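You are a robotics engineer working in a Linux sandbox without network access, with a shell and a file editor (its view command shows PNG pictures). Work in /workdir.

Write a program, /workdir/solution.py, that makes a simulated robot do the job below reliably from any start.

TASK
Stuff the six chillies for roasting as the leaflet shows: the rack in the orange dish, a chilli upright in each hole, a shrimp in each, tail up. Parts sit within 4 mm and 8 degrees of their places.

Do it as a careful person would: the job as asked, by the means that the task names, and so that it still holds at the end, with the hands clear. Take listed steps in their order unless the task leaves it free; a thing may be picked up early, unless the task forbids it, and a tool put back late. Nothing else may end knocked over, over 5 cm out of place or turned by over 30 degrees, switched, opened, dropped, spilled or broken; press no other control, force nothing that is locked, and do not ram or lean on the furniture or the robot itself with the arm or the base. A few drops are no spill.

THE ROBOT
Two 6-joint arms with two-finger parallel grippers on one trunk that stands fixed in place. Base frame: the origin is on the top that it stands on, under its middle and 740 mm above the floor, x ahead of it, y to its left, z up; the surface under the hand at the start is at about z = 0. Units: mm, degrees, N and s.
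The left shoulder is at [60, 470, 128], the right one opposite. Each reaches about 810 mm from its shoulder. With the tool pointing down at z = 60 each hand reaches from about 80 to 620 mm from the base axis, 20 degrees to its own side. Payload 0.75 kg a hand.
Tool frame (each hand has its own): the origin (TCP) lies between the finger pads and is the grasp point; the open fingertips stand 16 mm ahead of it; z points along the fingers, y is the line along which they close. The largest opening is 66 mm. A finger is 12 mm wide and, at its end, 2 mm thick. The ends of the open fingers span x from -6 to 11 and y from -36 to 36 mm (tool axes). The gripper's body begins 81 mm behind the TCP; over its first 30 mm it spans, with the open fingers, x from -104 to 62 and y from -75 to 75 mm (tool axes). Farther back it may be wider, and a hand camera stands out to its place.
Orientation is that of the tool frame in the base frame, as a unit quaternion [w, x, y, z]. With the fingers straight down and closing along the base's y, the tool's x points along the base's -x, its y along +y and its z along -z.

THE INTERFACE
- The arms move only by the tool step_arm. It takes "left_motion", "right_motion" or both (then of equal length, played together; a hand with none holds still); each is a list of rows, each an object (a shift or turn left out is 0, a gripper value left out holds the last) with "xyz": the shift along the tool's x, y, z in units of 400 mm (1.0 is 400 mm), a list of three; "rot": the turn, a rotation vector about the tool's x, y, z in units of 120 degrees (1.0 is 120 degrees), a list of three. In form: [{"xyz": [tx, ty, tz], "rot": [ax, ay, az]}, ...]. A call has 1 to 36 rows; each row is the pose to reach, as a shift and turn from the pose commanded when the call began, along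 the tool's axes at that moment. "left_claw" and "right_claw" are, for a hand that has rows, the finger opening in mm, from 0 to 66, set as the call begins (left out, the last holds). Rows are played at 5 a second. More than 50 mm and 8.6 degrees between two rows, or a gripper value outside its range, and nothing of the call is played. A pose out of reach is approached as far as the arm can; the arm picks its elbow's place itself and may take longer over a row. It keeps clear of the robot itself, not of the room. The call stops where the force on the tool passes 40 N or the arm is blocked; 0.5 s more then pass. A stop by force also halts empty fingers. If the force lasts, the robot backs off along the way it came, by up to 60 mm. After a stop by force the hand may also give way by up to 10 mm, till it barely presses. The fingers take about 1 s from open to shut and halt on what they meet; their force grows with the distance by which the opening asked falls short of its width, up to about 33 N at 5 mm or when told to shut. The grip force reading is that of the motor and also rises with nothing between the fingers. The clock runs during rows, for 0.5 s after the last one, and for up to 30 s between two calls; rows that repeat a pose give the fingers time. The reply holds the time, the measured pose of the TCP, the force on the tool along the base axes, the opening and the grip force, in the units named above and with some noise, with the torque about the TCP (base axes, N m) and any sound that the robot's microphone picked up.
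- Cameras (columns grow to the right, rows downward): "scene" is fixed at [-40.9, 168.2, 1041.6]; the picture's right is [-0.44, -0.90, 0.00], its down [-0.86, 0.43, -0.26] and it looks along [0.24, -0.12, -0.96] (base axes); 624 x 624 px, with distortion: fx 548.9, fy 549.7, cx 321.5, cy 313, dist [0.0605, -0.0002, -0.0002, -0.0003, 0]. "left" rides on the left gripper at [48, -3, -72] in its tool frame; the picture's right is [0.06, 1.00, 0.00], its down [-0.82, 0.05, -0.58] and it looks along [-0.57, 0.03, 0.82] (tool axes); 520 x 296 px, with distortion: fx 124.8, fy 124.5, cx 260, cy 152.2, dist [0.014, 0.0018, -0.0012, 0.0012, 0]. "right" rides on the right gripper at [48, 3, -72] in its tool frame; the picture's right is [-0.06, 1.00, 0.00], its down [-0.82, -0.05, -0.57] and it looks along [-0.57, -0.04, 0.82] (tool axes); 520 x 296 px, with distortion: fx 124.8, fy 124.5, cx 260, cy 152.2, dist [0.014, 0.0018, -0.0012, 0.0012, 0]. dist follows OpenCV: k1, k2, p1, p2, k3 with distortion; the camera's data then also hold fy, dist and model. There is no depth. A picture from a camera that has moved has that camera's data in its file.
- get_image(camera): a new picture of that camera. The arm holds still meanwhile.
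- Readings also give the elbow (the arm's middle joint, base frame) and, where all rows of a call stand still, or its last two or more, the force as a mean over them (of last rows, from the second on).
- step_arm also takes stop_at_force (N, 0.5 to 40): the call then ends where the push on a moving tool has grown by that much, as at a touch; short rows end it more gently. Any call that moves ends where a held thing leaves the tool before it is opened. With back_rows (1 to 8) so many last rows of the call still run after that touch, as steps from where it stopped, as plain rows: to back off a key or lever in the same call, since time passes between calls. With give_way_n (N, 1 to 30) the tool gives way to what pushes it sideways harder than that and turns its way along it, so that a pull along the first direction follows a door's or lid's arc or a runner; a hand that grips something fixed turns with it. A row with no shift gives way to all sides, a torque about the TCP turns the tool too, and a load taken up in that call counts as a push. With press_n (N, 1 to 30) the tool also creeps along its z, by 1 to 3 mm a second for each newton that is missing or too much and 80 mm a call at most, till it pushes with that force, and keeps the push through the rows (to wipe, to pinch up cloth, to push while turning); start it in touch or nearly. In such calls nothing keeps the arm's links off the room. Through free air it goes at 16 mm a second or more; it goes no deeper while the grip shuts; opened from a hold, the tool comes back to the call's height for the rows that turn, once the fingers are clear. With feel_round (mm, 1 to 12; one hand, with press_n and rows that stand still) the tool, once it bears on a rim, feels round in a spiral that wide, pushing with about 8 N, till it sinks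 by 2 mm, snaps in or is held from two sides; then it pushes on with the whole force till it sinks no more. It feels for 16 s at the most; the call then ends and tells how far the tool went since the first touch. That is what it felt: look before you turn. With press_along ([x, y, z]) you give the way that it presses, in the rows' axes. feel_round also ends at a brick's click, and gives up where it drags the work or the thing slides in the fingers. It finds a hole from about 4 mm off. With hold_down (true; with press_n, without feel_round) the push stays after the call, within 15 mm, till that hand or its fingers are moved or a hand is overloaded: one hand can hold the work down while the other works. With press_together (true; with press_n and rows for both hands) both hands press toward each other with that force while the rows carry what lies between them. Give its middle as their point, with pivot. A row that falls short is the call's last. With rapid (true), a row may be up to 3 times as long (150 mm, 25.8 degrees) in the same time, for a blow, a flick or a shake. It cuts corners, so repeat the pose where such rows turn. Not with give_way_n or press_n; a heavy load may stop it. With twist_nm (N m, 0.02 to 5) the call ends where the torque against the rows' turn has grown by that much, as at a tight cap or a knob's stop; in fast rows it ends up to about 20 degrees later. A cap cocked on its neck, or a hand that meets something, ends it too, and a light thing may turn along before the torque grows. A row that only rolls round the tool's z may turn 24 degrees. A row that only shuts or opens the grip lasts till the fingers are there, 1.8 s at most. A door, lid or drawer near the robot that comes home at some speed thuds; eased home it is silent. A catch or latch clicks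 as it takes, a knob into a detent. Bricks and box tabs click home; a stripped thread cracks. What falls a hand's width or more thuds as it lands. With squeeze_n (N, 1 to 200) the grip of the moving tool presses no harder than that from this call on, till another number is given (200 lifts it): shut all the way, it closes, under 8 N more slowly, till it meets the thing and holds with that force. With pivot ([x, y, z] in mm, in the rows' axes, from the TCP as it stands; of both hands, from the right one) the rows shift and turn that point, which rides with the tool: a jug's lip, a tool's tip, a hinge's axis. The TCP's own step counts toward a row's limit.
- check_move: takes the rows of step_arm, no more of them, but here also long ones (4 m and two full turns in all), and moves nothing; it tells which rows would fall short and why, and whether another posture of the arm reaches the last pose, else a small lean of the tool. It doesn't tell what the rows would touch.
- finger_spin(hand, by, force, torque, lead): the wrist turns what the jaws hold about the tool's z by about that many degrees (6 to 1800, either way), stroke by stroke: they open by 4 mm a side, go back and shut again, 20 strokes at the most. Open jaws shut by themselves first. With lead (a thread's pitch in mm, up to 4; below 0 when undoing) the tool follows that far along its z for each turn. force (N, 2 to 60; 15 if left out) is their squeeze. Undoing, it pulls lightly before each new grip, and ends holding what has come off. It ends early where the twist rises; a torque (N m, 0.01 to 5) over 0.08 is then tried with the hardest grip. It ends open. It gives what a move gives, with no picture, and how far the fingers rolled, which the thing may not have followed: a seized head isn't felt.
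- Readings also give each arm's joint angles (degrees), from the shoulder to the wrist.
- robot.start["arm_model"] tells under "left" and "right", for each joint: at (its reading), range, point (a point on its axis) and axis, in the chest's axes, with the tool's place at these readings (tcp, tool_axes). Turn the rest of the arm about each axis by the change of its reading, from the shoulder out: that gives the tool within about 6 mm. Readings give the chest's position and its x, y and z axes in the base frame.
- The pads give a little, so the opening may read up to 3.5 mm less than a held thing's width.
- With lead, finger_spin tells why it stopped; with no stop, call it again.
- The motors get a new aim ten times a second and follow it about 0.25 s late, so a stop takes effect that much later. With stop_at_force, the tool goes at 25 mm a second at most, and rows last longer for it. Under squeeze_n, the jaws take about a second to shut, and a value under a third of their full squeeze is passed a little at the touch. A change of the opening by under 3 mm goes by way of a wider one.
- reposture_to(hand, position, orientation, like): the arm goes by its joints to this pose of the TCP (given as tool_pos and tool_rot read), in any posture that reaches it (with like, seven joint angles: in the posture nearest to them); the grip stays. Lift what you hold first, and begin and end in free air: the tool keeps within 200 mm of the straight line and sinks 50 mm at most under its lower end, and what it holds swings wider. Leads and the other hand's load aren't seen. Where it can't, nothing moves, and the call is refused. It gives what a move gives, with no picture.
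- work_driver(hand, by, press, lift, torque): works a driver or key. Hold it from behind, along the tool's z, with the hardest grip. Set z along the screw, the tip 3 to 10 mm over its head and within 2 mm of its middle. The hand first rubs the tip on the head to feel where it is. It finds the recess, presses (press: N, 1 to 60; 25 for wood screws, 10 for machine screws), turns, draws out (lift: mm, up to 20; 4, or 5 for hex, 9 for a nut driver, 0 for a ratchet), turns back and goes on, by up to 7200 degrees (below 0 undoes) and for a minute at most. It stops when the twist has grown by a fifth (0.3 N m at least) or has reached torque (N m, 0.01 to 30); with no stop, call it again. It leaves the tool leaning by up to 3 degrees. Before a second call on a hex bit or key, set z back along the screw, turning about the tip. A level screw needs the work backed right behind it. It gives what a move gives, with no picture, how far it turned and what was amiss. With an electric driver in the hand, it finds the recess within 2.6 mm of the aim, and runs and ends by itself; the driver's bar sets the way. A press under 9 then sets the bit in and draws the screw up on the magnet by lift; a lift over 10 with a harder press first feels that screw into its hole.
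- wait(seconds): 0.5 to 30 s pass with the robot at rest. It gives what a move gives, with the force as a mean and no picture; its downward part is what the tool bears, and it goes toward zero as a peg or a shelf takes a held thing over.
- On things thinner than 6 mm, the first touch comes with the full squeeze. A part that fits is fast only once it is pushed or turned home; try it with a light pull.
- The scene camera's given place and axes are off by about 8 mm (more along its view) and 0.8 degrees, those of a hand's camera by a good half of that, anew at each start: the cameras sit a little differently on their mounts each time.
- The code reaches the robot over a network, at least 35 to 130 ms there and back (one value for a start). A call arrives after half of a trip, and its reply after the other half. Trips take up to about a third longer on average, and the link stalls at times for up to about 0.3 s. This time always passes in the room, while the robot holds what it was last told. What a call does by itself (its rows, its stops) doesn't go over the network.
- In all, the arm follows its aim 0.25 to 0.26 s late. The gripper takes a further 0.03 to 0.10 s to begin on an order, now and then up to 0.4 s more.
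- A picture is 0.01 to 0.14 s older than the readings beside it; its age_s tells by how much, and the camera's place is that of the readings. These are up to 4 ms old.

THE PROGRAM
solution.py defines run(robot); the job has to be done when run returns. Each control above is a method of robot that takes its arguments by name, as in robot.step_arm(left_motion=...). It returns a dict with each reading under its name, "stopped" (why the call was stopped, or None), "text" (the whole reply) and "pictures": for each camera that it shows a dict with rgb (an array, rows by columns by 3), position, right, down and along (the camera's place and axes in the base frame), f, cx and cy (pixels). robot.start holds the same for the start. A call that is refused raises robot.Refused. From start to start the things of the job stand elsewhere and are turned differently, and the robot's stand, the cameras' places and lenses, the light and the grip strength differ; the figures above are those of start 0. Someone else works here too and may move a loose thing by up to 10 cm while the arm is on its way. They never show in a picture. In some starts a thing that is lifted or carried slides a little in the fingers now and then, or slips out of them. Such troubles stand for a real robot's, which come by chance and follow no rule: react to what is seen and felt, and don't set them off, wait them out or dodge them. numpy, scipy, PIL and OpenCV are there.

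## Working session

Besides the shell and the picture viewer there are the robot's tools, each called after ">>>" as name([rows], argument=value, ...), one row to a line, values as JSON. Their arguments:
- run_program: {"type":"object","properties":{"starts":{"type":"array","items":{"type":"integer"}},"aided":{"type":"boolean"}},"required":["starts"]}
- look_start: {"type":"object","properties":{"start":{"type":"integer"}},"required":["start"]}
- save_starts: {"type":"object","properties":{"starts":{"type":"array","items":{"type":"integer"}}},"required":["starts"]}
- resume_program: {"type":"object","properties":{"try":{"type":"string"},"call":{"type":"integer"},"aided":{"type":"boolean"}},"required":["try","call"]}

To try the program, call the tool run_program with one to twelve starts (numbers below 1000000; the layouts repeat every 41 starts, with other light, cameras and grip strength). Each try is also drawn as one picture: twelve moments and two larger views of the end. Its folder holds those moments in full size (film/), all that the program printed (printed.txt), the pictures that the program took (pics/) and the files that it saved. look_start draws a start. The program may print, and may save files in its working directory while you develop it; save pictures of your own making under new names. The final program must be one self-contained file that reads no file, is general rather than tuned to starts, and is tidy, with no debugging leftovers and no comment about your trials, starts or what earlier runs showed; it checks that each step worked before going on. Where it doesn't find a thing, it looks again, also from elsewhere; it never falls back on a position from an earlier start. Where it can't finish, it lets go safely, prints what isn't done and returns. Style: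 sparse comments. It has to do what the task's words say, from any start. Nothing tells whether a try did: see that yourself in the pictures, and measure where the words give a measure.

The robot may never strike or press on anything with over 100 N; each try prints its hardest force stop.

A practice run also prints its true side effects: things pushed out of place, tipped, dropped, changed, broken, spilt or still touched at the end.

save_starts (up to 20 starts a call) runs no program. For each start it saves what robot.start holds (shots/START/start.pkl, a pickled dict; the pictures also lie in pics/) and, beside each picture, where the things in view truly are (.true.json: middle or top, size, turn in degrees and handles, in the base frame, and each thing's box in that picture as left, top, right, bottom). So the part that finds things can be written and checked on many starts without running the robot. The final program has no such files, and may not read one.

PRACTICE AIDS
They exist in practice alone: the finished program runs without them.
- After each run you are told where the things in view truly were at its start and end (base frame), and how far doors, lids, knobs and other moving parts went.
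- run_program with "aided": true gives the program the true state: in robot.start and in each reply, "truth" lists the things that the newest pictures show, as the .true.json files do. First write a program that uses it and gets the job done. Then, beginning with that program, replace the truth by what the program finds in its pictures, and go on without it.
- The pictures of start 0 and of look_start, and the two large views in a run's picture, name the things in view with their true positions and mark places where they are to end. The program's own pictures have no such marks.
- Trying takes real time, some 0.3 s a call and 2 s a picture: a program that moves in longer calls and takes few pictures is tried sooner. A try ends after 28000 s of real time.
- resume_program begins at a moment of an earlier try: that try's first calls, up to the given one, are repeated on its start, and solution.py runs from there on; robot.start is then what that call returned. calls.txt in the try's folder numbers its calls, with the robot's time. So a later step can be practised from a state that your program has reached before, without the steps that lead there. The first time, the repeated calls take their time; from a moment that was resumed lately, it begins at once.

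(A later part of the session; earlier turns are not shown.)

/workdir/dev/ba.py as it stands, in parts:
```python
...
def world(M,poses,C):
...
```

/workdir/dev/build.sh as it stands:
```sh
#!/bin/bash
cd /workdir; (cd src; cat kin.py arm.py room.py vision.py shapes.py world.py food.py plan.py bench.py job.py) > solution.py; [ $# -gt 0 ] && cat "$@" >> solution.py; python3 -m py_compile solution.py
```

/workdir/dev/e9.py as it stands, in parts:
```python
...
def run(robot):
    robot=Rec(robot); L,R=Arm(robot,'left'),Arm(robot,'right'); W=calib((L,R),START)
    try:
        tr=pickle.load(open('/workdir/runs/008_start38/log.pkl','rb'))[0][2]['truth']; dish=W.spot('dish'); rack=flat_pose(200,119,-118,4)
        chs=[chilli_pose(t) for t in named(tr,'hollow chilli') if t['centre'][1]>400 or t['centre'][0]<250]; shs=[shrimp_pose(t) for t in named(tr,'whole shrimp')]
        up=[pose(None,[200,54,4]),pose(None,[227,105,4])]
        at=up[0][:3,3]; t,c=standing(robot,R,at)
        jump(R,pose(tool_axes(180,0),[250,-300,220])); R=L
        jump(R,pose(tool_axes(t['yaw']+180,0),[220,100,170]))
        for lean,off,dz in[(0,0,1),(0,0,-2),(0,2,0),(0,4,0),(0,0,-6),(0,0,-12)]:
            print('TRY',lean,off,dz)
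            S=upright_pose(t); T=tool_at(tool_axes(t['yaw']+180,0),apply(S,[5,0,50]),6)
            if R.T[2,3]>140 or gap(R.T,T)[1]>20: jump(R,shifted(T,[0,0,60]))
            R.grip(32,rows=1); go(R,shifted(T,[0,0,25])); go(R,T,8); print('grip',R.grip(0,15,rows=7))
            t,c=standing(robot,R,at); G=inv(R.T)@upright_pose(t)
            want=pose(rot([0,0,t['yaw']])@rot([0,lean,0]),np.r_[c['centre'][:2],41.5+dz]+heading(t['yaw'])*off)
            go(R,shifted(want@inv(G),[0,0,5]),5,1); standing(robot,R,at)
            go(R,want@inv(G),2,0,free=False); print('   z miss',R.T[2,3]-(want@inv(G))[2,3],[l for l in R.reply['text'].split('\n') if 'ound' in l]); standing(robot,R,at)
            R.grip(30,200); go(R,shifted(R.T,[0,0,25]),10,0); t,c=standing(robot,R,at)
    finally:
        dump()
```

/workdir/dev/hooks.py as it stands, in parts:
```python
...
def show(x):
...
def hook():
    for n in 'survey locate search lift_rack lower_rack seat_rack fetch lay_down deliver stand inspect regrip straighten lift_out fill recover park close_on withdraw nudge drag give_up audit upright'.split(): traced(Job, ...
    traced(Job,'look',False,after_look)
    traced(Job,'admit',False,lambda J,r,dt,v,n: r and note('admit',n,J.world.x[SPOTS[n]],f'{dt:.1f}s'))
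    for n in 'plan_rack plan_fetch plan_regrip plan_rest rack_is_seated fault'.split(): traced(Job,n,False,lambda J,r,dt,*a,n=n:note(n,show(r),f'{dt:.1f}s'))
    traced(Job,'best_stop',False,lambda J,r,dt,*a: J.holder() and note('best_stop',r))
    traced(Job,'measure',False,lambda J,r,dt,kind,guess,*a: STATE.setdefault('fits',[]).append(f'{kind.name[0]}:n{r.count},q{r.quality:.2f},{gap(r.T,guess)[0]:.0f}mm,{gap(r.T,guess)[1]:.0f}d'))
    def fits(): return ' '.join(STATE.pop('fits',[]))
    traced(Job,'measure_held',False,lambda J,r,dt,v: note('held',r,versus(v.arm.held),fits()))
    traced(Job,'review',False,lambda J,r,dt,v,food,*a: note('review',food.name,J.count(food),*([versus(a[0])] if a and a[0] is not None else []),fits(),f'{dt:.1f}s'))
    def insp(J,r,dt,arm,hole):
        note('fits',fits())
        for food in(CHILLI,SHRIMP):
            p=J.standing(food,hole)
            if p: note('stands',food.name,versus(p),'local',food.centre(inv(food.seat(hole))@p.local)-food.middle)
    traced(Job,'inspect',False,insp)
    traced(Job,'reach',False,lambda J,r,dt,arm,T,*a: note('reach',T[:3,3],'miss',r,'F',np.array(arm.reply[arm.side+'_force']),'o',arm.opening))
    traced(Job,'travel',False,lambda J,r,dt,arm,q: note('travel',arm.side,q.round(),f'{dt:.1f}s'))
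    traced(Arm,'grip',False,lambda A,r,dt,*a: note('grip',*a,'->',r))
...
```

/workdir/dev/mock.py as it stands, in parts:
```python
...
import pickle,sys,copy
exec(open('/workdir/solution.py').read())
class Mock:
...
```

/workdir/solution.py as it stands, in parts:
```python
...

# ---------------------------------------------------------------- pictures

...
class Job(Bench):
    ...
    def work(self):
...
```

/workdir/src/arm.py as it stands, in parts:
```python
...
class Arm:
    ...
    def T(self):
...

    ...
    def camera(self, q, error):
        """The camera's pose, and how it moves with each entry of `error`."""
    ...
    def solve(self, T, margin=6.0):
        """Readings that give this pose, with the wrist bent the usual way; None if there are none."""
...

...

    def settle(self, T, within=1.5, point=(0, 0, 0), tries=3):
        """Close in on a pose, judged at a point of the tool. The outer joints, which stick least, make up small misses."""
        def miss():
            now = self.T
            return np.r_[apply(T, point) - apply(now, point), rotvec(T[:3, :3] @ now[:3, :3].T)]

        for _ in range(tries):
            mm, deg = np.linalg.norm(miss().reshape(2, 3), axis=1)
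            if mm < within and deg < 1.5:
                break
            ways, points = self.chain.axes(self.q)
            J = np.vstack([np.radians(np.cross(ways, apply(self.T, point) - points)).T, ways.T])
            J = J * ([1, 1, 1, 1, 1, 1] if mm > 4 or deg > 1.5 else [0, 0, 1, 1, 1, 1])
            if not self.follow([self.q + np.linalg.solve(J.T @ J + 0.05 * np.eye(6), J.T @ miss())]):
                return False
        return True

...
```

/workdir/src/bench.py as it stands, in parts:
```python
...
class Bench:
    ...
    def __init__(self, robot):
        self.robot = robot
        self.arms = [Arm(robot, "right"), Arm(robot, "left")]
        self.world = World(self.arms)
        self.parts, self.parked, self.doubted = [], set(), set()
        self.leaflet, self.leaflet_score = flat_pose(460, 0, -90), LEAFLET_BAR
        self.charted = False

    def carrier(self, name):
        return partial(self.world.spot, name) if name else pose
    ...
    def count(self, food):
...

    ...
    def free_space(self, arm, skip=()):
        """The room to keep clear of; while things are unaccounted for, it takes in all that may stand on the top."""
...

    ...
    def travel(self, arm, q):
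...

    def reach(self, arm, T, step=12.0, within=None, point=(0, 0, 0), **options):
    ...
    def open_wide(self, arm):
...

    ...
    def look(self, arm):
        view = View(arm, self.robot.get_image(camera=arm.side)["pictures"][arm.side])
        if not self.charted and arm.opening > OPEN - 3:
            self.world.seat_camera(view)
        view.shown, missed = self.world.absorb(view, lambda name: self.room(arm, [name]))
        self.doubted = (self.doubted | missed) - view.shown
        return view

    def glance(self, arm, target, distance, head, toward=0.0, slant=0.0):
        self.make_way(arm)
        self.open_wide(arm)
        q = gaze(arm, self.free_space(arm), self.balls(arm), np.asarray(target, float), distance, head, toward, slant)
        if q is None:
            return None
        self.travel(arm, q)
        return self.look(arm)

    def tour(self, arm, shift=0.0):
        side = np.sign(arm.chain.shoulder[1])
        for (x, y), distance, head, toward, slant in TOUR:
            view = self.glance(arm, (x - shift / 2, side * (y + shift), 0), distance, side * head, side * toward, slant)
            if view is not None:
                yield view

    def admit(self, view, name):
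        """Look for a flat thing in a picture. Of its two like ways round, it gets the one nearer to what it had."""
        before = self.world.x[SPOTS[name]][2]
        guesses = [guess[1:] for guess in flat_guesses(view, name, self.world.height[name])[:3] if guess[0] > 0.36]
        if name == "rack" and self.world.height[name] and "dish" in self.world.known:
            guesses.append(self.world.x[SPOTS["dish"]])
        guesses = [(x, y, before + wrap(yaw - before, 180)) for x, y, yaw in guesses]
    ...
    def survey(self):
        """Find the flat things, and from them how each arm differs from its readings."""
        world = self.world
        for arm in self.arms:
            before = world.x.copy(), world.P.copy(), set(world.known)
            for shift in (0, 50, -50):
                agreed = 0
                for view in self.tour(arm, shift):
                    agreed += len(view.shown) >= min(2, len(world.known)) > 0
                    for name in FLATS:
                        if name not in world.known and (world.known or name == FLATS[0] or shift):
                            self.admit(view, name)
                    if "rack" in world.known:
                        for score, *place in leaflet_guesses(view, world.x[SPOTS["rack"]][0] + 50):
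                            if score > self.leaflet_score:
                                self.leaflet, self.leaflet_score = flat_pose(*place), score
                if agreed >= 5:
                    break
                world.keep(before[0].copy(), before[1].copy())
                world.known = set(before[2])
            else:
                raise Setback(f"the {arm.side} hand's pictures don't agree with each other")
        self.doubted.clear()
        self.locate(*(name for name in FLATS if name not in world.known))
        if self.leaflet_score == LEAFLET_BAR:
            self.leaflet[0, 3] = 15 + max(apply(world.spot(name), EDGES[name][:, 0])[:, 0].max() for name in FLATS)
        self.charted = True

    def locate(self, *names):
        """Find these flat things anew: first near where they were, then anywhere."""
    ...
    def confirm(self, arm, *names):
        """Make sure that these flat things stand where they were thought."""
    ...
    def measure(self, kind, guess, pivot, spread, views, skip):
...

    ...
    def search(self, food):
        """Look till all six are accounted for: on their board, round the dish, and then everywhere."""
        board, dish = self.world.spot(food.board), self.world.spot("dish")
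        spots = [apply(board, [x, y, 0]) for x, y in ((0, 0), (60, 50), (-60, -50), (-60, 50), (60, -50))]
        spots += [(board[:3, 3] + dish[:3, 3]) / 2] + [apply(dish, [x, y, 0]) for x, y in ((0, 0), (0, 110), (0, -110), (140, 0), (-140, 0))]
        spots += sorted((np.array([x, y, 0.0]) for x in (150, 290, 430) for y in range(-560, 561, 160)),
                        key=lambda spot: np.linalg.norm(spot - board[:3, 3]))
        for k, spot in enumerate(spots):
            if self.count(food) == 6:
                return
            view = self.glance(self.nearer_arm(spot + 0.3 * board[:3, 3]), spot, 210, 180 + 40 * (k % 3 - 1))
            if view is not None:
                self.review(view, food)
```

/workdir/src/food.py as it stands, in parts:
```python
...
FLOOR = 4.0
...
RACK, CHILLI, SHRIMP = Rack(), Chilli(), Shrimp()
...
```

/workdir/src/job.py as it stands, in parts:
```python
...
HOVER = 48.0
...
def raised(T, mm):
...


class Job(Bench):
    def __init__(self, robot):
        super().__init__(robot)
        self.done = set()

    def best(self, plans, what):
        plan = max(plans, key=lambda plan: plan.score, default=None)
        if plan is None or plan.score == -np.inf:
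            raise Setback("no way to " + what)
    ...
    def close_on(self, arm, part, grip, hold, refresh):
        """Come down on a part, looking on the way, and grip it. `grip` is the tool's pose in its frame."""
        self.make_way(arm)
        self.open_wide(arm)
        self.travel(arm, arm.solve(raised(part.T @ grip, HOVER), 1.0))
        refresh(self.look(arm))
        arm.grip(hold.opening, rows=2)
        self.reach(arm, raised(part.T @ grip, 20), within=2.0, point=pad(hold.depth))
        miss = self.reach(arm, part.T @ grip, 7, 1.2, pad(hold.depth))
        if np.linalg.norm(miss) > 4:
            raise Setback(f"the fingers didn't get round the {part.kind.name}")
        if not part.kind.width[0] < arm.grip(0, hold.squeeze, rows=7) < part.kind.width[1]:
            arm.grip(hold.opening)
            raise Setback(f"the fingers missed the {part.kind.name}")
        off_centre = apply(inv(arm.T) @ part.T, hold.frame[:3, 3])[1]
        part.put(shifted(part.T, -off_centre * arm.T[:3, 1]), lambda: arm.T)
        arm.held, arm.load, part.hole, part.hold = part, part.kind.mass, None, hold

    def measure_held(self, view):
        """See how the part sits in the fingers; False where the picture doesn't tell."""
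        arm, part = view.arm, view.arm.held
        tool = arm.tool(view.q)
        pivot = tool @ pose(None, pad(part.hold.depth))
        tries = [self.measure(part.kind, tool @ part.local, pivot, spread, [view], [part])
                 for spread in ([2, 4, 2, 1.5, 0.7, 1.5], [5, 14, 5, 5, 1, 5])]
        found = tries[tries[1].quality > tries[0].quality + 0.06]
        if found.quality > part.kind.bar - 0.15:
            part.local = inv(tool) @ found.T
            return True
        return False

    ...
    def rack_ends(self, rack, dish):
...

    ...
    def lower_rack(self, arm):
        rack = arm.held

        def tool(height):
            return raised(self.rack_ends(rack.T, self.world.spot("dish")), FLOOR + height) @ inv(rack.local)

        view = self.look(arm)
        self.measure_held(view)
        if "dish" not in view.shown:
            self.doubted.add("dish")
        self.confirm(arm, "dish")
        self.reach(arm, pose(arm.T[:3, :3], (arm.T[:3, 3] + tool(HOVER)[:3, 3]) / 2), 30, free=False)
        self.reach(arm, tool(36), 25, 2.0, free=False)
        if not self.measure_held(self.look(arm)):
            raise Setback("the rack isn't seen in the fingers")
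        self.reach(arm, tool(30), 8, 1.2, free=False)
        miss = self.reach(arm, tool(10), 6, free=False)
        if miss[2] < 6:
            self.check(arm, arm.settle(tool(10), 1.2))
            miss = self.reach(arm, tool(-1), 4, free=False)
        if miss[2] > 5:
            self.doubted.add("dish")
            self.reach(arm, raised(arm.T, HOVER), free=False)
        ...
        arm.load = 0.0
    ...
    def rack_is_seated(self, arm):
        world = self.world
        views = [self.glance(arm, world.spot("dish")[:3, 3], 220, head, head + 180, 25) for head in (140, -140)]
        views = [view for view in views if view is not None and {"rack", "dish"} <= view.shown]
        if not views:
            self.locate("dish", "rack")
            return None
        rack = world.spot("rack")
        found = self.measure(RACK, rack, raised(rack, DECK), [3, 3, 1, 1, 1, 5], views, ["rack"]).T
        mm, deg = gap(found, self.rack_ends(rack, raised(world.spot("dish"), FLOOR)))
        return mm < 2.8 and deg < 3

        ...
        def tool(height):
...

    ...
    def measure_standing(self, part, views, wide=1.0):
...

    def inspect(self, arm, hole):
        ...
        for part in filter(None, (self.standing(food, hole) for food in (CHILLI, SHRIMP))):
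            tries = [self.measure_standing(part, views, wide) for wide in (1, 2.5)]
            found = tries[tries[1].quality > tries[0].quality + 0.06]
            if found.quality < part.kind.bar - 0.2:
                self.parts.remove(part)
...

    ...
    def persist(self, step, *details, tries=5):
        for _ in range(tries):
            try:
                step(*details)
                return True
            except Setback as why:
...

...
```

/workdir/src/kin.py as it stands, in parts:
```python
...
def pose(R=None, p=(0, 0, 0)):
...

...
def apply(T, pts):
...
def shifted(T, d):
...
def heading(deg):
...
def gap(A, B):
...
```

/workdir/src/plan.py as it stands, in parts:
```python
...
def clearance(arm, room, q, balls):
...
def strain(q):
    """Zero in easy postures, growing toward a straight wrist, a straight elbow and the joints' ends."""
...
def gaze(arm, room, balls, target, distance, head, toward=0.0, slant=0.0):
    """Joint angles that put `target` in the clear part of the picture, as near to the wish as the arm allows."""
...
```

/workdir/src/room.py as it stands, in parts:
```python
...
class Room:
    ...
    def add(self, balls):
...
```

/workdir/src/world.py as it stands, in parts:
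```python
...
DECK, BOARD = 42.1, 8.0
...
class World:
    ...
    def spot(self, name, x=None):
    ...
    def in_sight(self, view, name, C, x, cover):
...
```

```bash
cd /workdir; sed -n '151,$p' runs/016_start2/trace.txt | cut -c1-190 | grep -v -e ' park ' | head -60
```

```text
  86   188s  travel right [55. 16. 85.  6. 78. 18.] 0.2s
  87   188s  look right [ 300.  -101.9  138.4] ra[ 2.6 -4.3 -0.1] sh[-0.3 -4.5 -0.1]  0.1s
  87   188s  review shrimp 5 s:n59,q0.93,0mm,0d s:n58,q0.19,6mm,2d s:n71,q0.14,6mm,7d 2.5s
  88   194s  travel right [ 62.  35.  55.   6.  90. 105.] 0.2s
  89   194s  look right [297.5  -0.9 136.2] di[ 3.3 -3.9 -0.5] ra[ 2.6 -4.4 -0.1] sh  0.0s
  89   194s  review shrimp 5  1.9s
  90   198s  travel right [73. 35. 54.  6. 90. 76.] 0.1s
  91   198s  look right [198.3  40.3 140.2] di[ 3.3 -4.  -0.5] ra[ 2.6 -4.5 -0.1]  0.1s
  91   198s  review shrimp 5 s:n38,q0.05,8mm,4d s:n34,q0.03,5mm,3d 2.6s
  92   204s  travel right [55. 31. 62.  7. 64. 19.] 0.1s
  93   204s  look right [378.5  19.6 144.8] di[ 3.1 -4.1 -0.5] ra[ 2.5 -4.7 -0.1]  0.1s
  93   204s  review shrimp 5  1.6s
  94   210s   travel right [ -2. -23. 115.   6.  88.   1.] 0.2s
  95   213s  travel left [54. 11. 93. -2. 78. 18.] 0.1s
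  96   213s  look left [299.5 136.3 139.7] di[ 3.2 -4.1 -0.5] ra[ 2.5 -4.7 -0.1]  0.0s
  96   213s  review shrimp 5  2.4s
  97   219s   travel left [ -0. -23. 114.  -2.  90.   4.] 0.2s
  98   223s  travel right [54. 16. 85.  6. 78. 57.] 0.2s
  99   223s  look right [ 304.1 -106.1  138.3] di[ 3.2 -4.  -0.5] ra[ 2.5 -4.6 -0.1]  0.0s
  99   223s  review shrimp 5  2.4s
 100   227s  travel right [ 42.   6. 100.   6.  74.   5.] 0.1s
 101   227s  look right [ 333.3 -203.8  136.9] ra[ 2.6 -4.6 -0.1] sh[-0.6 -4.7 -0.2]  0.0s
 101   227s  review shrimp 5 s:n71,q0.97,0mm,0d 2.3s
 102   233s  travel right [  5. -13. 122.   6.  71.  48.] 0.1s
 103   233s  look right [ 332.8 -436.5  138.7] sh[-0.4 -4.6 -0.2]  0.0s
 103   233s  review shrimp 5 s:n70,q0.93,0mm,0d s:n71,q0.39,14mm,3d s:n71,q0.41,12mm,0d 2.2s
 104   238s  travel right [ 56. -15. 123.   6.  71.  59.] 0.1s
 105   238s  look right [ 204.9 -240.4  136.3] sh[-0.5 -4.6 -0.2]  0.0s
 105   238s  review shrimp 6 s:n70,q0.99,0mm,0d s:n71,q0.99,0mm,1d s:n71,q1.00,1mm,1d 1.3s
 105   238s seat_rack
 105   238s  lift_rack
 105   238s   plan_rack Plan(-1,left,None) 0.1s
 105   238s   close_on left <rack None [420.7  36.5   0. ]> @[-3.4  0.  46.1] _ _
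 106   242s     travel right [ -2. -23. 115.   6.  88.   1.] 0.2s
 107   246s    travel left [ 51.  49.  39.  -2.  94. -44.] 0.2s
 108   246s    look left [418.3  33.9  93.7] ra[ 2.6 -4.4 -0.1] sh[-0.4 -4.5 -0.2]  0.1s
 109   248s    grip 48 -> 48.2
 110   249s    reach [420.1  33.2  66.1] miss [-0.8  0.4 -1.8] F [ 1.3 -0.9  0.4] o 48.2
 114   254s    reach [420.1  33.2  46.1] miss [-0.   0.2 -1.9] F [ 2.  -1.2  0.5] o 48.2
 115   256s    grip 0 200 -> 28.0
 116   258s   reach [420.2  33.4  92.2] miss [-0.2  0.1 -6.1] F [ 0.   0.7 -4. ] o 28.0
 116   258s  lower_rack left
 117   258s   look left [420.   33.4  86.2]  0.0s
 117   258s Traceback (most recent call last):
  File "solution.py", line 1967, in run
    try: real_run(Rec(robot))
         ~~~~~~~~^^^^^^^^^^^^
  File "solution.py", line 1882, in run
    Job(robot).work()
    ~~~~~~~~~~~~~~~^^
  File "solution.py", line 1871, in work
    if not self.persist(self.seat_rack):
           ~~~~~~~~~~~~^^^^^^^^^^^^^^^^
  File "solution.py", line 1854, in persist
    step(*details)
    ~~~~^^^^^^^^^^
  File "solution.py", line 1925, in g
    try: r=f(self,*a,**k)
           ~^^^^^^^^^^^^^
  File "solution.py", line 1618, in seat_rack
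```

```bash
cd /workdir; python3 - <<'EOF'
import re
j=open('src/job.py').read()
j=j.replace("""        tries = [self.measure(part.kind, tool @ part.local, pivot, spread, [view], [part])
                 for spread in ([2, 4, 2, 1.5, 0.7, 1.5], [5, 14, 5, 5, 1, 5])]
        found = tries[tries[1].quality > tries[0].quality + 0.06]
""","""        found = likelier(*(self.measure(part.kind, tool @ part.local, pivot, spread, [view], [part])
                           for spread in ([2, 4, 2, 1.5, 0.7, 1.5], [5, 14, 5, 5, 1, 5])))
""")
j=j.replace("""            tries = [self.measure_standing(part, views, wide) for wide in (1, 2.5)]
            found = tries[tries[1].quality > tries[0].quality + 0.06]
""","""            found = likelier(*(self.measure_standing(part, views, wide) for wide in (1, 2.5)))
""")
j=j.replace("""class Job(Bench):""","""def likelier(narrow, wide):
    return wide if wide.quality > narrow.quality + 0.06 else narrow


class Job(Bench):""")
open('src/job.py','w').write(j)
b=open('src/bench.py').read()
b=b.replace("""        spots = [apply(board, [x, y, 0]) for x, y in ((0, 0), (60, 50), (-60, -50), (-60, 50), (60, -50))]
""","""        spots = [board[:3, 3] + [x, y, 0] for x, y in ((-70, 0), (-100, 70), (-100, -70), (10, 70), (10, -70), (50, 0))]
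""")
b=b.replace("spot, 210, 180 + 40 * (k % 3 - 1))","spot, 210, 180 + 25 * ((k + 1) % 3 - 1))")
b=b.replace("""                agreed = 0
                for view in self.tour(arm, shift):
                    agreed += len(view.shown) >= min(2, len(world.known)) > 0
""","""                agreed = 0
                for view in self.tour(arm, shift):
                    agreed += min(len(view.shown), 2)
""").replace("if agreed >= 5:","if agreed >= 7 and not self.doubted:").replace("""                world.known = set(before[2])
""","""                world.known, self.doubted = set(before[2]), set()
""")
open('src/bench.py','w').write(b)
EOF
sed -i 's/recover park close_on/recover close_on/' dev/hooks.py; dev/build.sh dev/hooks.py
```

```text
(no output)
```

>>> run_program(starts=[2], aided=true)

```text
start 2: the program ran to its end; ended at 805 s after 407 calls; force stops 0; side effects: none; picture: runs/017_start2/film.png
truly, at the start (base frame, mm): roasting dish middle [250.0, 39.0, 13.0], turned -91.0 degrees; chilli rack middle [418.0, 41.0, 35.0], turned -99.0 degrees; hollow chilli middle [261.0, 420.0, 21.0], turned -168.0 degrees; whole shrimp middle [180.0, -265.0, 16.0], turned -160.0 degrees; hollow chilli middle [221.0, 311.0, 21.0], turned 178.0 degrees; whole shrimp middle [205.0, -379.0, 16.0], turned -174.0 degrees; hollow chilli middle [330.0, 394.0, 21.0], turned 175.0 degrees; whole shrimp middle [252.0, -250.0, 16.0], turned -177.0 degrees; hollow chilli middle [290.0, 286.0, 21.0], turned -171.0 degrees; whole shrimp middle [277.0, -363.0, 16.0], turned -163.0 degrees; hollow chilli middle [400.0, 369.0, 21.0], turned -169.0 degrees; whole shrimp middle [325.0, -234.0, 16.0], turned -161.0 degrees; hollow chilli middle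 [359.0, 260.0, 21.0], turned -180.0 degrees; whole shrimp middle [349.0, -347.0, 16.0], turned -172.0 degrees; chilli board middle [310.0, 340.0, 4.0], turned -110.0 degrees; shrimp board middle [265.0, -306.0, 4.0], turned -78.0 degrees
truly, at the end (base frame, mm): roasting dish middle [250.0, 39.0, 13.0], turned -91.0 degrees; chilli rack middle [249.0, 39.0, 39.0], turned 89.0 degrees; hollow chilli middle [261.0, 420.0, 21.0], turned -168.0 degrees; whole shrimp middle [180.0, -265.0, 16.0], turned -160.0 degrees; hollow chilli middle [221.0, 311.0, 21.0], turned 178.0 degrees; whole shrimp middle [205.0, -379.0, 16.0], turned -174.0 degrees; hollow chilli middle [330.0, 394.0, 21.0], turned 175.0 degrees; whole shrimp middle [252.0, -250.0, 16.0], turned -177.0 degrees; hollow chilli middle [290.0, 286.0, 21.0], turned -171.0 degrees; whole shrimp middle [277.0, -363.0, 16.0], turned -163.0 degrees; hollow chilli middle [400.0, 369.0, 21.0], turned -169.0 degrees; whole shrimp middle [325.0, -234.0, 16.0], turned -161.0 degrees; hollow chilli middle [359.0, 260.0, 21.0], turned -180.0 degrees; whole shrimp middle [349.0, -347.0, 16.0], turned -172.0 degrees; shrimp board middle [265.0, -306.0, 4.0], turned -78.0 degrees; chilli board middle [310.0, 340.0, 4.0], turned -110.0 degrees
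Setback: the fingers didn't get round the rack.
Setback: not found: dish.
Setback: not found: dish.
Setback: not found: dish.
Setback: not found: dish.
calls 408 t 804.5
```

```bash
cd /workdir; cut -c1-200 runs/017_start2/trace.txt | grep -v travel | awk '/seat_rack/{f=1} f' | head -70
```

```text
  47    98s seat_rack
  47    98s  lift_rack
  47    98s   plan_rack Plan(-1,left,None) 0.2s
  47    98s   close_on left <rack None [420.7  36.4   0. ]> @[-3.4  0.  46.1] _ _
  50   107s    look left [417.5  32.8  98.1] ra[ 2.6 -4.4 -0.1] sh[-0.3 -4.4 -0.2]  0.0s
  51   108s    grip 48 -> 47.9
  55   113s    reach [420.1  33.2  66.1] miss [-0.   1.  -0.7] F [-0.8  2.  -0.2] o 47.9
  59   117s    reach [420.1  33.2  46.1] miss [ 1.2 -1.3  3.8] F [ 0.4  0.8 -1.3] o 47.9
  59   117s    SETBACK in close_on the fingers didn't get round the rack
  59   117s   SETBACK in lift_rack the fingers didn't get round the rack
  59   117s  SETBACK in seat_rack the fingers didn't get round the rack
  59   117s recover
  59   117s  withdraw left 35
  60   119s seat_rack
  60   119s  lift_rack
  60   119s   plan_rack Plan(-1,left,None) 0.2s
  60   119s   close_on left <rack None [420.6  36.6   0. ]> @[-3.4  0.  46.1] _ _
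  61   120s    grip 66 -> 66.1
  63   122s    look left [421.3  31.8  98.2] ra[ 2.6 -4.3 -0.1] sh[-0.3 -4.4 -0.2]  0.0s
  64   123s    grip 48 -> 47.9
  66   125s    reach [420.   33.3  66.1] miss [-0.7  1.5 -0.9] F [ 0.   0.2 -2.2] o 47.9
  67   127s    reach [420.   33.3  46.1] miss [ 0.3 -0.5  0.3] F [ 0.  -0.6  1.1] o 47.9
  68   129s    grip 0 200 -> 28.2
  69   131s   reach [420.1  32.8  94.1] miss [-1.8  0.6 -5.8] F [-1.6  2.2 -3.4] o 28.1
  69   131s  lower_rack left
  70   131s   look left [418.4  33.5  88.4]  0.0s
  70   131s   held True [418.6  36.1  77.2] err [ 2.6 -5.9  0.2] tilt 0.5/1 yaw 81/-98.0 r:n81,q0.85,1mm,0d r:n81,q0.85,1mm,0d
  72   135s   look left [310.4  34.9 167.5] ch sh[-0.3 -4.4 -0.2] DOUBT dish 0.0s
  72   135s   locate dish
  74   137s    look left [309.1  35.  228.5] ch sh[-0.2 -4.4 -0.2] DOUBT dish 0.0s
  76   140s    look left [289.9  -7.6 182.6] sh[-0.2 -4.4 -0.2] DOUBT dish 0.0s
  78   144s    look left [290.3  78.9 226.7] DOUBT dish 0.0s
  80   147s    look left [315.1 290.2 297.6] sh[-0.2 -4.4 -0.1] DOUBT dish 0.0s
  82   150s    look left [284.4  79.8 242.3] ch[ 4.9 -4.5 -0.7] sh[-0.2 -4.4 -0.1] DOUBT dish 0.0s
  84   152s    look left [379.1  20.5 223.5] ch DOUBT dish 0.0s
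  86   156s    look left [281.3 250.8 233.8] DOUBT dish 0.0s
  88   163s    look left [205.9 244.7 205.3] DOUBT dish 0.0s
  90   166s    look left [275.3 101.9 212.3] sh[-0.2 -4.4 -0.1] DOUBT dish 0.0s
  92   170s    look left [311.2 425.1 200.4] DOUBT dish 0.0s
  94   174s    look left [257.   88.7 173.7] DOUBT dish 0.0s
  96   179s    look left [285.6 350.7 299.8] sh[-0.2 -4.4 -0.1] DOUBT dish 0.0s
  96   179s    admit dish [253.3  35.9 -91.5] 0.4s
  97   182s   reach [269.4 194.6 198.9] miss [ 0.1 -0.6  0.5] F [-0.6  2.2 -4.1] o 28.0
  98   185s   reach [253.2  38.5  86.1] miss [ 1.7 -0.5 -0.1] F [-0.7  3.2 -3.2] o 28.0
  99   185s   look left [254.9  38.   86. ]  0.0s
  99   185s   held True [255.2  35.4  74.8] err [ 3.2 -4.6 -0.2] tilt 0.8/0 yaw -92/89.0 r:n79,q0.90,0mm,1d r:n79,q0.86,0mm,1d
 102   189s   reach [252.8  38.5  80.2] miss [-0.6  0.9 -0.5] F [ 1.5 -1.8 -3.6] o 28.0
 103   190s   reach [252.8  38.5  60.2] miss [-0.7 -0.1 -0.7] F [-0.7 -0.5 -2.9] o 28.0
 104   192s   reach [252.8  38.5  49.2] miss [-0.4 -0.2  1.8] F [0.  1.2 3. ] o 28.0
 105   193s   reach [252.4  38.2  50.9] miss [ 0.1  0.  -0.2] F [-0.4  1.1  2.4] o 28.0
 106   194s   grip 42 -> 42.2
 106   194s   withdraw left 30
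 108   198s   grip 66 -> 66.0
 110   202s   look left [243.8  42.8 158.8] ra[ 3.1 -2.7 -0.6] sh[-0.2 -4.4 -0.1]  0.1s
 112   206s   look left [244.8  27.6 158.9] ra[ 3.2 -3.  -0.6]  0.0s
 112   206s   locate dish rack
 114   209s    look left [310.8  36.4 228.5] ch sh[-0.2 -4.4 -0.1]  0.0s
 114   209s    admit rack [251.6  35.8 -91.6] 0.4s
 116   212s    look left [288.5  -9.5 188. ] ra[ 2.9 -2.8 -0.6] sh[-0.1 -4.4 -0.1]  0.0s
 118   216s    look left [289.2  78.5 227.7] ch[ 4.9 -4.4 -0.7] ra[ 2.9 -2.9 -0.6]  0.0s
 120   220s    look left [315.6 290.2 295.7] ch[ 4.8 -4.4 -0.7] ra[ 3.1 -2.9 -0.6] sh[-0.2 -4.4 -0.1]  0.0s
 122   222s    look left [285.   79.5 240. ] ch[ 4.8 -4.3 -0.7] ra[ 3.1 -2.9 -0.6] sh[-0.1 -4.4 -0.1]  0.1s
 124   225s    look left [379.7  21.2 224.7] ch  0.0s
 126   229s    look left [278.  249.6 233.2] ch[ 4.8 -4.4 -0.7] ra[ 3.1 -2.8 -0.6]  0.0s
 128   236s    look left [206.1 244.2 204.8] ch[ 4.9 -4.4 -0.7] ra[ 3.2 -2.8 -0.6] sh[-0.1 -4.4 -0.1]  0.1s
 130   239s    look left [283.2  85.8 179.7] ra[ 3.2 -2.8 -0.6] sh[-0.1 -4.4 -0.1]  0.0s
 132   243s    look left [309.1 407.1 163.9] ch[ 4.8 -4.4 -0.7]  0.0s
 134   247s    look left [268.6  80.9 143.1] ch[ 4.7 -4.3 -0.7] ra[ 3.1 -2.8 -0.6]  0.0s
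 137   254s    look right [ 319.  -290.1  297.7] ra[ 3.1 -2.9 -0.6] sh[-0.2 -4.4 -0.1]  0.0s
 139   257s    look right [284.5 -80.8 241.3] ch[ 4.8 -4.4 -0.7] ra[ 3.  -2.9 -0.6]  0.1s
```

```bash
cd /workdir; cat dev/mont.py; cat > dev/pics.py <<'EOF'
import sys,glob,cv2,numpy as np
run=glob.glob(f'/workdir/runs/{sys.argv[1]}*')[0]; ims=[]
s=float(sys.argv[3]) if len(sys.argv)>3 else 1.4
for n in sys.argv[2].split(','):
    f=glob.glob(f'{run}/pics/{int(n)+1:03d}_*.png')[0]; im=cv2.resize(cv2.imread(f),None,fx=s,fy=s,interpolation=cv2.INTER_CUBIC)
    cv2.putText(im,n,(5,20),0,0.7,(255,255,255),2); ims.append(im)
c=2 if s<2.1 else 1
while len(ims)%c: ims.append(ims[0]*0)
cv2.imwrite('/tmp/p.png',np.vstack([np.hstack(ims[i:i+c]) for i in range(0,len(ims),c)]))
EOF
python3 dev/pics.py 017 70,72,99,110,112,114
```

```text
import sys, cv2, numpy as np
def mont(ims, cols, out, s=1.0):
    ims=[cv2.imread(i) if isinstance(i,str) else i for i in ims]
    h=max(i.shape[0] for i in ims); w=max(i.shape[1] for i in ims)
    ims=[cv2.copyMakeBorder(i,0,h-i.shape[0]+2,0,w-i.shape[1]+2,cv2.BORDER_CONSTANT) for i in ims]
    while len(ims)%cols: ims.append(np.zeros_like(ims[0]))
    M=np.vstack([np.hstack(ims[i:i+cols]) for i in range(0,len(ims),cols)])
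    if s!=1: M=cv2.resize(M,None,fx=s,fy=s,interpolation=cv2.INTER_CUBIC if s>1 else cv2.INTER_AREA)
    cv2.imwrite(out,M)
if __name__=='__main__':
    mont(sys.argv[4:], int(sys.argv[2]), sys.argv[1], float(sys.argv[3]))Traceback (most recent call last):
  File "/workdir/dev/pics.py", line 5, in <module>
    f=glob.glob(f'{run}/pics/{int(n)+1:03d}_*.png')[0]; im=cv2.resize(cv2.imread(f),None,fx=s,fy=s,interpolation=cv2.INTER_CUBIC)
      ~~~~~~~~~~~~~~~~~~~~~~~~~~~~~~~~~~~~~~~~~~~~~^^^
IndexError: list index out of range
```

View /tmp/p.png

```text
The path /tmp/p.png does not exist. Please provide a valid path.
```

```bash
cd /workdir; ls runs/017_start2/pics | grep png | head -50 | tr '\n' ' '; sed -n '68,73p' runs/017_start2/calls.txt
```

```text
000_left.png 000_right.png 000_scene.png 004_right.png 006_right.png 009_right.png 011_right.png 014_right.png 016_right.png 019_right.png 021_right.png 025_left.png 028_left.png 030_left.png 033_left.png 036_left.png 038_left.png 041_left.png 043_left.png 046_left.png 048_left.png 052_right.png 055_right.png 057_right.png 060_right.png 064_left.png 079_left.png 087_left.png 090_left.png 092_left.png 094_left.png 097_left.png 099_left.png 101_left.png 104_left.png 106_left.png 109_left.png 111_left.png 113_left.png 116_left.png 118_left.png 122_left.png 134_left.png 136_left.png 139_left.png 141_left.png 143_left.png 145_left.png 148_left.png 150_left.png 68 129.2 s step_arm
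69 130.8 s step_arm
70 130.9 s get_image
71 135.0 s step_arm
72 135.1 s get_image
73 136.6 s step_arm
```

```bash
cd /workdir; cat > dev/pics.py <<'EOF'
import sys,glob,cv2,numpy as np
def picfiles(run):
    calls=[int(l.split()[0]) for l in open(f'{run}/calls.txt') if 'get_image' in l]
    files=sorted((f for f in glob.glob(f'{run}/pics/*.png') if '/000_' not in f),key=lambda f:int(f.split('/')[-1].split('_')[0]))
    return dict(zip(calls,files))
def rundir(name):
    a,_,b=name.partition('_'); return glob.glob(f'/workdir/runs/{a}_start{b or "*"}')[0]
if __name__=='__main__':
    F=picfiles(rundir(sys.argv[1])); ims=[]
    s=float(sys.argv[3]) if len(sys.argv)>3 else 1.4
    for n in sys.argv[2].split(','):
        im=cv2.resize(cv2.imread(F[int(n)]),None,fx=s,fy=s,interpolation=cv2.INTER_CUBIC)
        cv2.putText(im,n,(5,20),0,0.7,(255,255,255),2); ims.append(im)
    c=2 if s<2.1 else 1
    while len(ims)%c: ims.append(ims[0]*0)
    cv2.imwrite('/tmp/p.png',np.vstack([np.hstack(ims[i:i+c]) for i in range(0,len(ims),c)]))
EOF
python3 dev/pics.py 017 70,72,99,110,112,114
```

```text
(no output)
```

View /tmp/p.png

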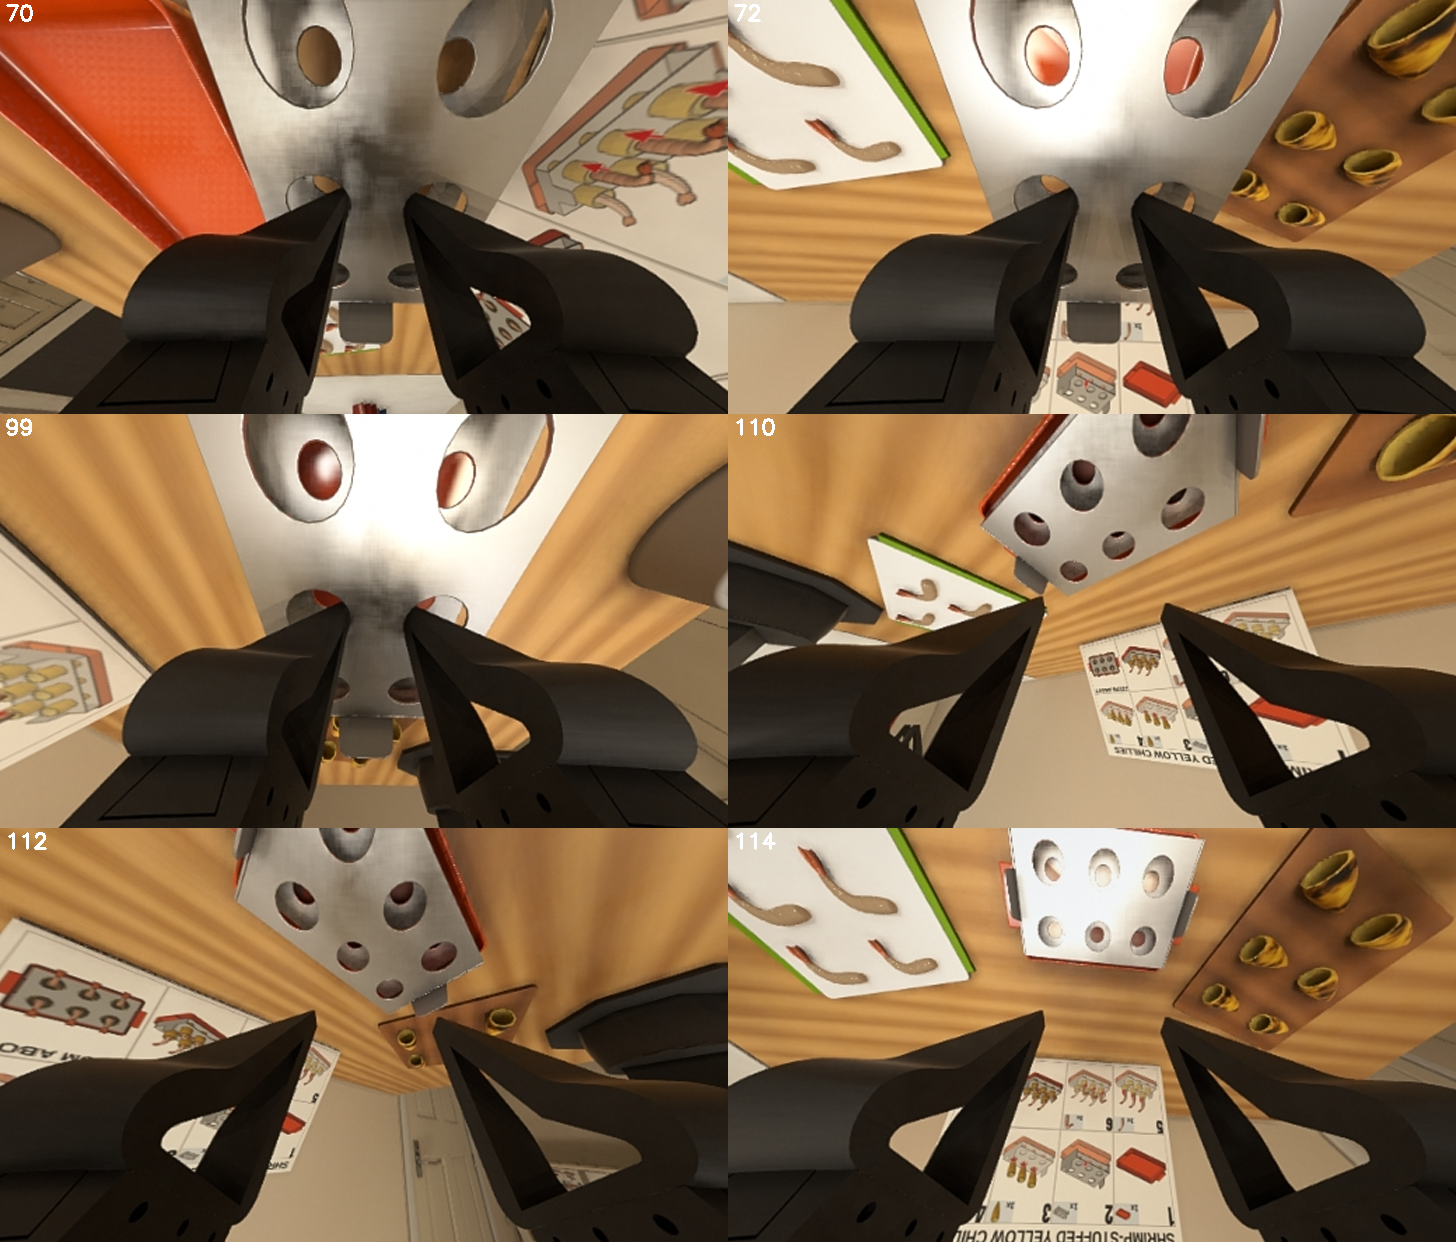

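```bash
cd /workdir; cat > dev/replay.py <<'EOF'
import sys,pickle,cv2,numpy as np,os
sys.path.insert(0,'/workdir/dev')
from pics import picfiles,rundir
cv2.setNumThreads(1)
class End(BaseException): pass
class Replay:
    class Refused(Exception): pass
    def __init__(s,name,until=10**9):
        s.dir=rundir(name); s.log=pickle.load(open(s.dir+'/log.pkl','rb')); s.files=picfiles(s.dir); s.i=0; s.until=until; s.start=s.log[0][2]
    def __getattr__(s,n):
        def f(**k):
            s.i+=1
            if s.i>=len(s.log) or s.i>s.until: raise End
            m,kk,d=s.log[s.i]
            if m!=n: print('diverged at',s.i,m,n); raise End
            if 'refused' in d: raise s.Refused(d['refused'])
            if n=='get_image':
                d=dict(d); d['pictures']={c:dict(p,rgb=cv2.imread(s.files[s.i])[...,::-1]) for c,p in d['pictures'].items()}
            return d
        return f
def load(name,own=True):
    src=open((rundir(name) if own else '/workdir')+'/solution.py').read(); G={}; exec(compile(src,'sol','exec'),G); return G
def replay(name,until,own=True,patch=None):
    """Gives the namespace and the Job as it stood after call `until`; views are kept in G['VIEWS'] by call."""
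    G=load(name,own); R=Replay(name,until); G['VIEWS']={}
    look=G['Job'].look
    def keep(J,arm):
        v=look(J,arm); G['VIEWS'][R.i]=v
        for k in [k for k in G['VIEWS'] if k<R.i-40]: del G['VIEWS'][k]
        return v
    G['Job'].look=keep
    if patch: patch(G,R)
    J=G['Job'](G['Rec'](R))
    try: J.work()
    except End: pass
    return G,J
EOF
cat > dev/steps.py <<'EOF'
import sys,pickle,numpy as np
sys.path.insert(0,'/workdir/dev')
from pics import rundir
np.set_printoptions(precision=1,suppress=True,linewidth=200)
L=pickle.load(open(rundir(sys.argv[1])+'/log.pkl','rb'))
for i in range(int(sys.argv[2]),int(sys.argv[3])+1):
    n,k,d=L[i]
    if n!='step_arm': print(i,n); continue
    s='left' if 'left_motion' in k else 'right'; r=k[s+'_motion']
    print(i,s[0],len(r),'cmd',np.array(r[-1]['xyz'])*400,np.array(r[-1]['rot'])*120,'pos',np.array(d[s+'_tool_pos']),'q',np.delete(d[s+'_joint angles'],2),'F',np.array(d[s+'_force']),d[s+'_opening'],d['stopped'] or '')
EOF
python3 dev/steps.py 017 49 68
```

```text
49 l 17 cmd [ -95.7 -448.   102. ] [-1.4 -2.  99.4] pos [417.4  43.2  97.4] q [ 50.7  48.4  38.9  -1.7  94.7 -44.7] F [-2.8  3.8 -0.9] 66.0 
50 get_image
51 l 2 cmd [0. 0. 0.] [0. 0. 0.] pos [417.5  43.2  97.8] q [ 50.6  48.4  38.7  -1.7  94.8 -44.7] F [-2.5  3.1 -1.1] 47.9 
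52 l 4 cmd [ 3.7  3.5 34.5] [-0.   0.7 -0.4] pos [421.5  46.5  65.9] q [ 50.2  48.7  44.3  -1.9  89.1 -44.7] F [ 1.  -1.   0.8] 47.9 
53 l 2 cmd [-3.9 -2.   0.4] [ 0.6 -1.1  0.5] pos [420.3  43.4  63.1] q [ 50.2  48.7  44.8  -1.1  88.2 -45.2] F [-1.  -0.2  0.3] 47.9 
54 l 2 cmd [-0.   0.1 -3.2] [-0.  -0.  -0.2] pos [419.9  43.2  63.4] q [ 50.2  49.2  43.7  -0.9  89.2 -45. ] F [-3.5  5.  -0.3] 47.9 
55 l 2 cmd [ 1.3  0.7 -2.4] [-0.2  0.4 -0.1] pos [420.   44.7  64.8] q [ 50.2  49.2  43.5  -1.2  89.7 -44.7] F [-0.8  2.  -0.2] 47.9 
56 l 4 cmd [-1.2 -1.2 24. ] [-0.5  0.7  0.3] pos [421.2  43.9  46.8] q [ 50.5  49.5  46.4  -2.1  86.  -44.7] F [-0.6  0.3  0.6] 47.9 
57 l 2 cmd [-0.9 -1.9  1.6] [ 0.5 -0.3 -0.2] pos [418.3  44.1  41.4] q [ 50.5  49.5  47.5  -1.6  85.3 -44.5] F [ 1.7 -1.1  0.4] 47.9 
58 l 2 cmd [ -0.7   4.1 -20.4] [-1.9 -1.1 -0. ] pos [419.9  45.3  43. ] q [ 50.5  49.5  47.3  -2.   85.5 -44.5] F [ 0.3 -0.9 -1.3] 47.9 
59 l 2 cmd [-2.2 -0.3 -3. ] [ 0.1 -0.6  0.3] pos [421.2  42.5  49.2] q [ 50.5  49.4  46.2  -1.9  85.9 -44.5] F [ 0.4  0.8 -1.3] 47.9 
60 l 6 cmd [  2.6  -0.4 -50.5] [ 0.9  1.1 -0.4] pos [420.7  42.  109.4] q [ 50.5  49.7  34.   -1.7  97.9 -44.6] F [-2.1  2.  -1. ] 47.9 
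61 l 2 cmd [0. 0. 0.] [0. 0. 0.] pos [420.7  42.2 109.7] q [ 50.5  49.8  34.   -1.7  98.  -44.6] F [-1.2  2.4 -1.9] 66.1 
62 l 3 cmd [ 1.5 -0.1  7.5] [-0.9 -0.2  0.1] pos [421.3  42.2  97.6] q [ 50.5  49.4  36.9  -1.8  95.4 -44.6] F [ 3.7 -3.8  0.7] 66.1 
63 get_image
64 l 2 cmd [0. 0. 0.] [0. 0. 0.] pos [421.4  42.8  96.1] q [ 50.5  49.3  37.3  -2.   95.2 -44.6] F [ 3.9 -4.3  0.7] 47.9 
65 l 4 cmd [-1.4  0.1 27.4] [-0.2 -0.1  0. ] pos [421.8  43.6  67.5] q [ 50.5  48.9  43.6  -2.2  89.2 -44.7] F [ 3.4 -4.7  0.3] 47.9 
66 l 2 cmd [-0.2 -2.6  2.4] [ 0.7 -0.1 -0.1] pos [419.4  45.3  64.6] q [ 50.5  48.8  44.4  -1.9  89.1 -44.7] F [ 0.   0.2 -2.2] 47.9 
67 l 4 cmd [-0.5 -0.5 34.5] [0.8 1.  0.2] pos [420.4  43.3  45.8] q [ 50.5  49.5  46.7  -1.8  85.7 -44.6] F [ 0.  -0.6  1.1] 47.9 
68 l 7 cmd [0. 0. 0.] [0. 0. 0.] pos [420.2  43.3  45.4] q [ 50.5  49.2  47.4  -1.8  85.1 -44.7] F [ 2.1 -0.7  7.8] 28.2 
```

```bash
cd /workdir; python3 - <<'EOF'
def sub(f,a,b):
    s=open(f).read(); assert s.count(a)==1,(f,a,s.count(a)); open(f,'w').write(s.replace(a,b))
sub('src/arm.py',"def settle(self, T, within=1.5, point=(0, 0, 0), tries=3):","def settle(self, T, within=1.5, point=(0, 0, 0)):")
sub('src/arm.py',"""        for _ in range(tries):
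            mm, deg = np.linalg.norm(miss().reshape(2, 3), axis=1)
            if mm < within and deg < 1.5:
""","""        for slack in (1, 1, 1.2, 1.6, 2, 2.4):
            mm, deg = np.linalg.norm(miss().reshape(2, 3), axis=1)
            if mm < slack * within and deg < slack * 1.5:
""")
sub('src/bench.py',"""        self.charted = False

    def carrier""","""        self.charted, self.views = False, {}

    def carrier""")
sub('src/bench.py',"""        self.doubted = (self.doubted | missed) - view.shown
        return view
""","""        self.doubted = (self.doubted | missed) - view.shown
        self.views[arm] = view
        return view

    def prospect(self, arm, q, name):
        \"\"\"How much of a flat thing's outline, lengthwise and across, a picture from q would show.\"\"\"
        now, arm.q = arm.q, q
        room = self.room(arm, [name])
        edges = self.world.in_sight(self.views[arm], name, arm.camera(q, arm.error)[0], self.world.x, lambda name: room)
        arm.q = now
        lengthwise = np.sum(np.abs(edges[:, 1, 0]) > 0.7)
        return np.sqrt(lengthwise * (len(edges) - lengthwise))

    def peer(self, arm, name, options, tries=2):
        \"\"\"Look for a partly hidden thing from the best of these postures, till it shows where it was thought.\"\"\"
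        room, balls = self.free_space(arm), self.balls(arm)
        options = [q for q in options if q is not None and strain(q) < 3 and clearance(arm, room, q, balls) > 25]
        options.sort(key=lambda q: np.abs(q - arm.q).sum() / 25 - min(self.prospect(arm, q, name), 35))
        for q in options[:tries]:
            self.travel(arm, q)
            view = self.look(arm)
            if name in view.shown:
                return view
        return None
""")
sub('src/job.py',"""        view = self.look(arm)
        self.measure_held(view)
        if "dish" not in view.shown:
            self.doubted.add("dish")
        self.confirm(arm, "dish")
        self.reach(arm, pose(arm.T[:3, :3], (arm.T[:3, 3] + tool(HOVER)[:3, 3]) / 2), 30, free=False)
        self.reach(arm, tool(36), 25, 2.0, free=False)
""","""        self.measure_held(self.look(arm))
        beside = (arm.solve(shifted(tool(height), mm * heading(way))) for height in (90, 140) for mm in (150, 200) for way in range(0, 360, 30))
        if self.peer(arm, "dish", beside) is None:
            self.locate("dish")
        self.travel(arm, arm.solve(tool(HOVER), 1.0))
        self.reach(arm, tool(36), 25, 2.0, free=False)
""")
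sub('src/job.py',"""        views = [self.glance(arm, world.spot("dish")[:3, 3], 220, head, head + 180, 25) for head in (140, -140)]
        views = [view for view in views if view is not None and {"rack", "dish"} <= view.shown]
        if not views:
            self.locate("dish", "rack")
            return None
        rack = world.spot("rack")
        found = self.measure(RACK, rack, raised(rack, DECK), [3, 3, 1, 1, 1, 5], views, ["rack"]).T
        mm, deg = gap(found, self.rack_ends(rack, raised(world.spot("dish"), FLOOR)))
""","""        self.open_wide(arm)
        room, balls, middle = self.free_space(arm), self.balls(arm), world.spot("dish")[:3, 3]
        around = [gaze(arm, room, balls, middle + back * heading(head), 260, head, head + 180, slant)
                  for head in range(60, 301, 30) for back, slant in ((30, 0), (50, 30))]
        view = self.peer(arm, "dish", around, 4)
        if view is None or "rack" not in view.shown:
            self.locate("dish", "rack")
            view = self.views[arm]
        rack = world.spot("rack")
        found = self.measure(RACK, rack, raised(rack, DECK), [3, 3, 1, 1, 1, 5], [view], ["rack"]).T
        mm, deg = gap(found, self.rack_ends(rack, raised(world.spot("dish"), FLOOR)))
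""")
sub('src/job.py',"""        if np.linalg.norm(miss) > 4:
""","""        if np.linalg.norm(miss) > 4.5:
""")
EOF
dev/build.sh dev/hooks.py
```

```text
(no output)
```

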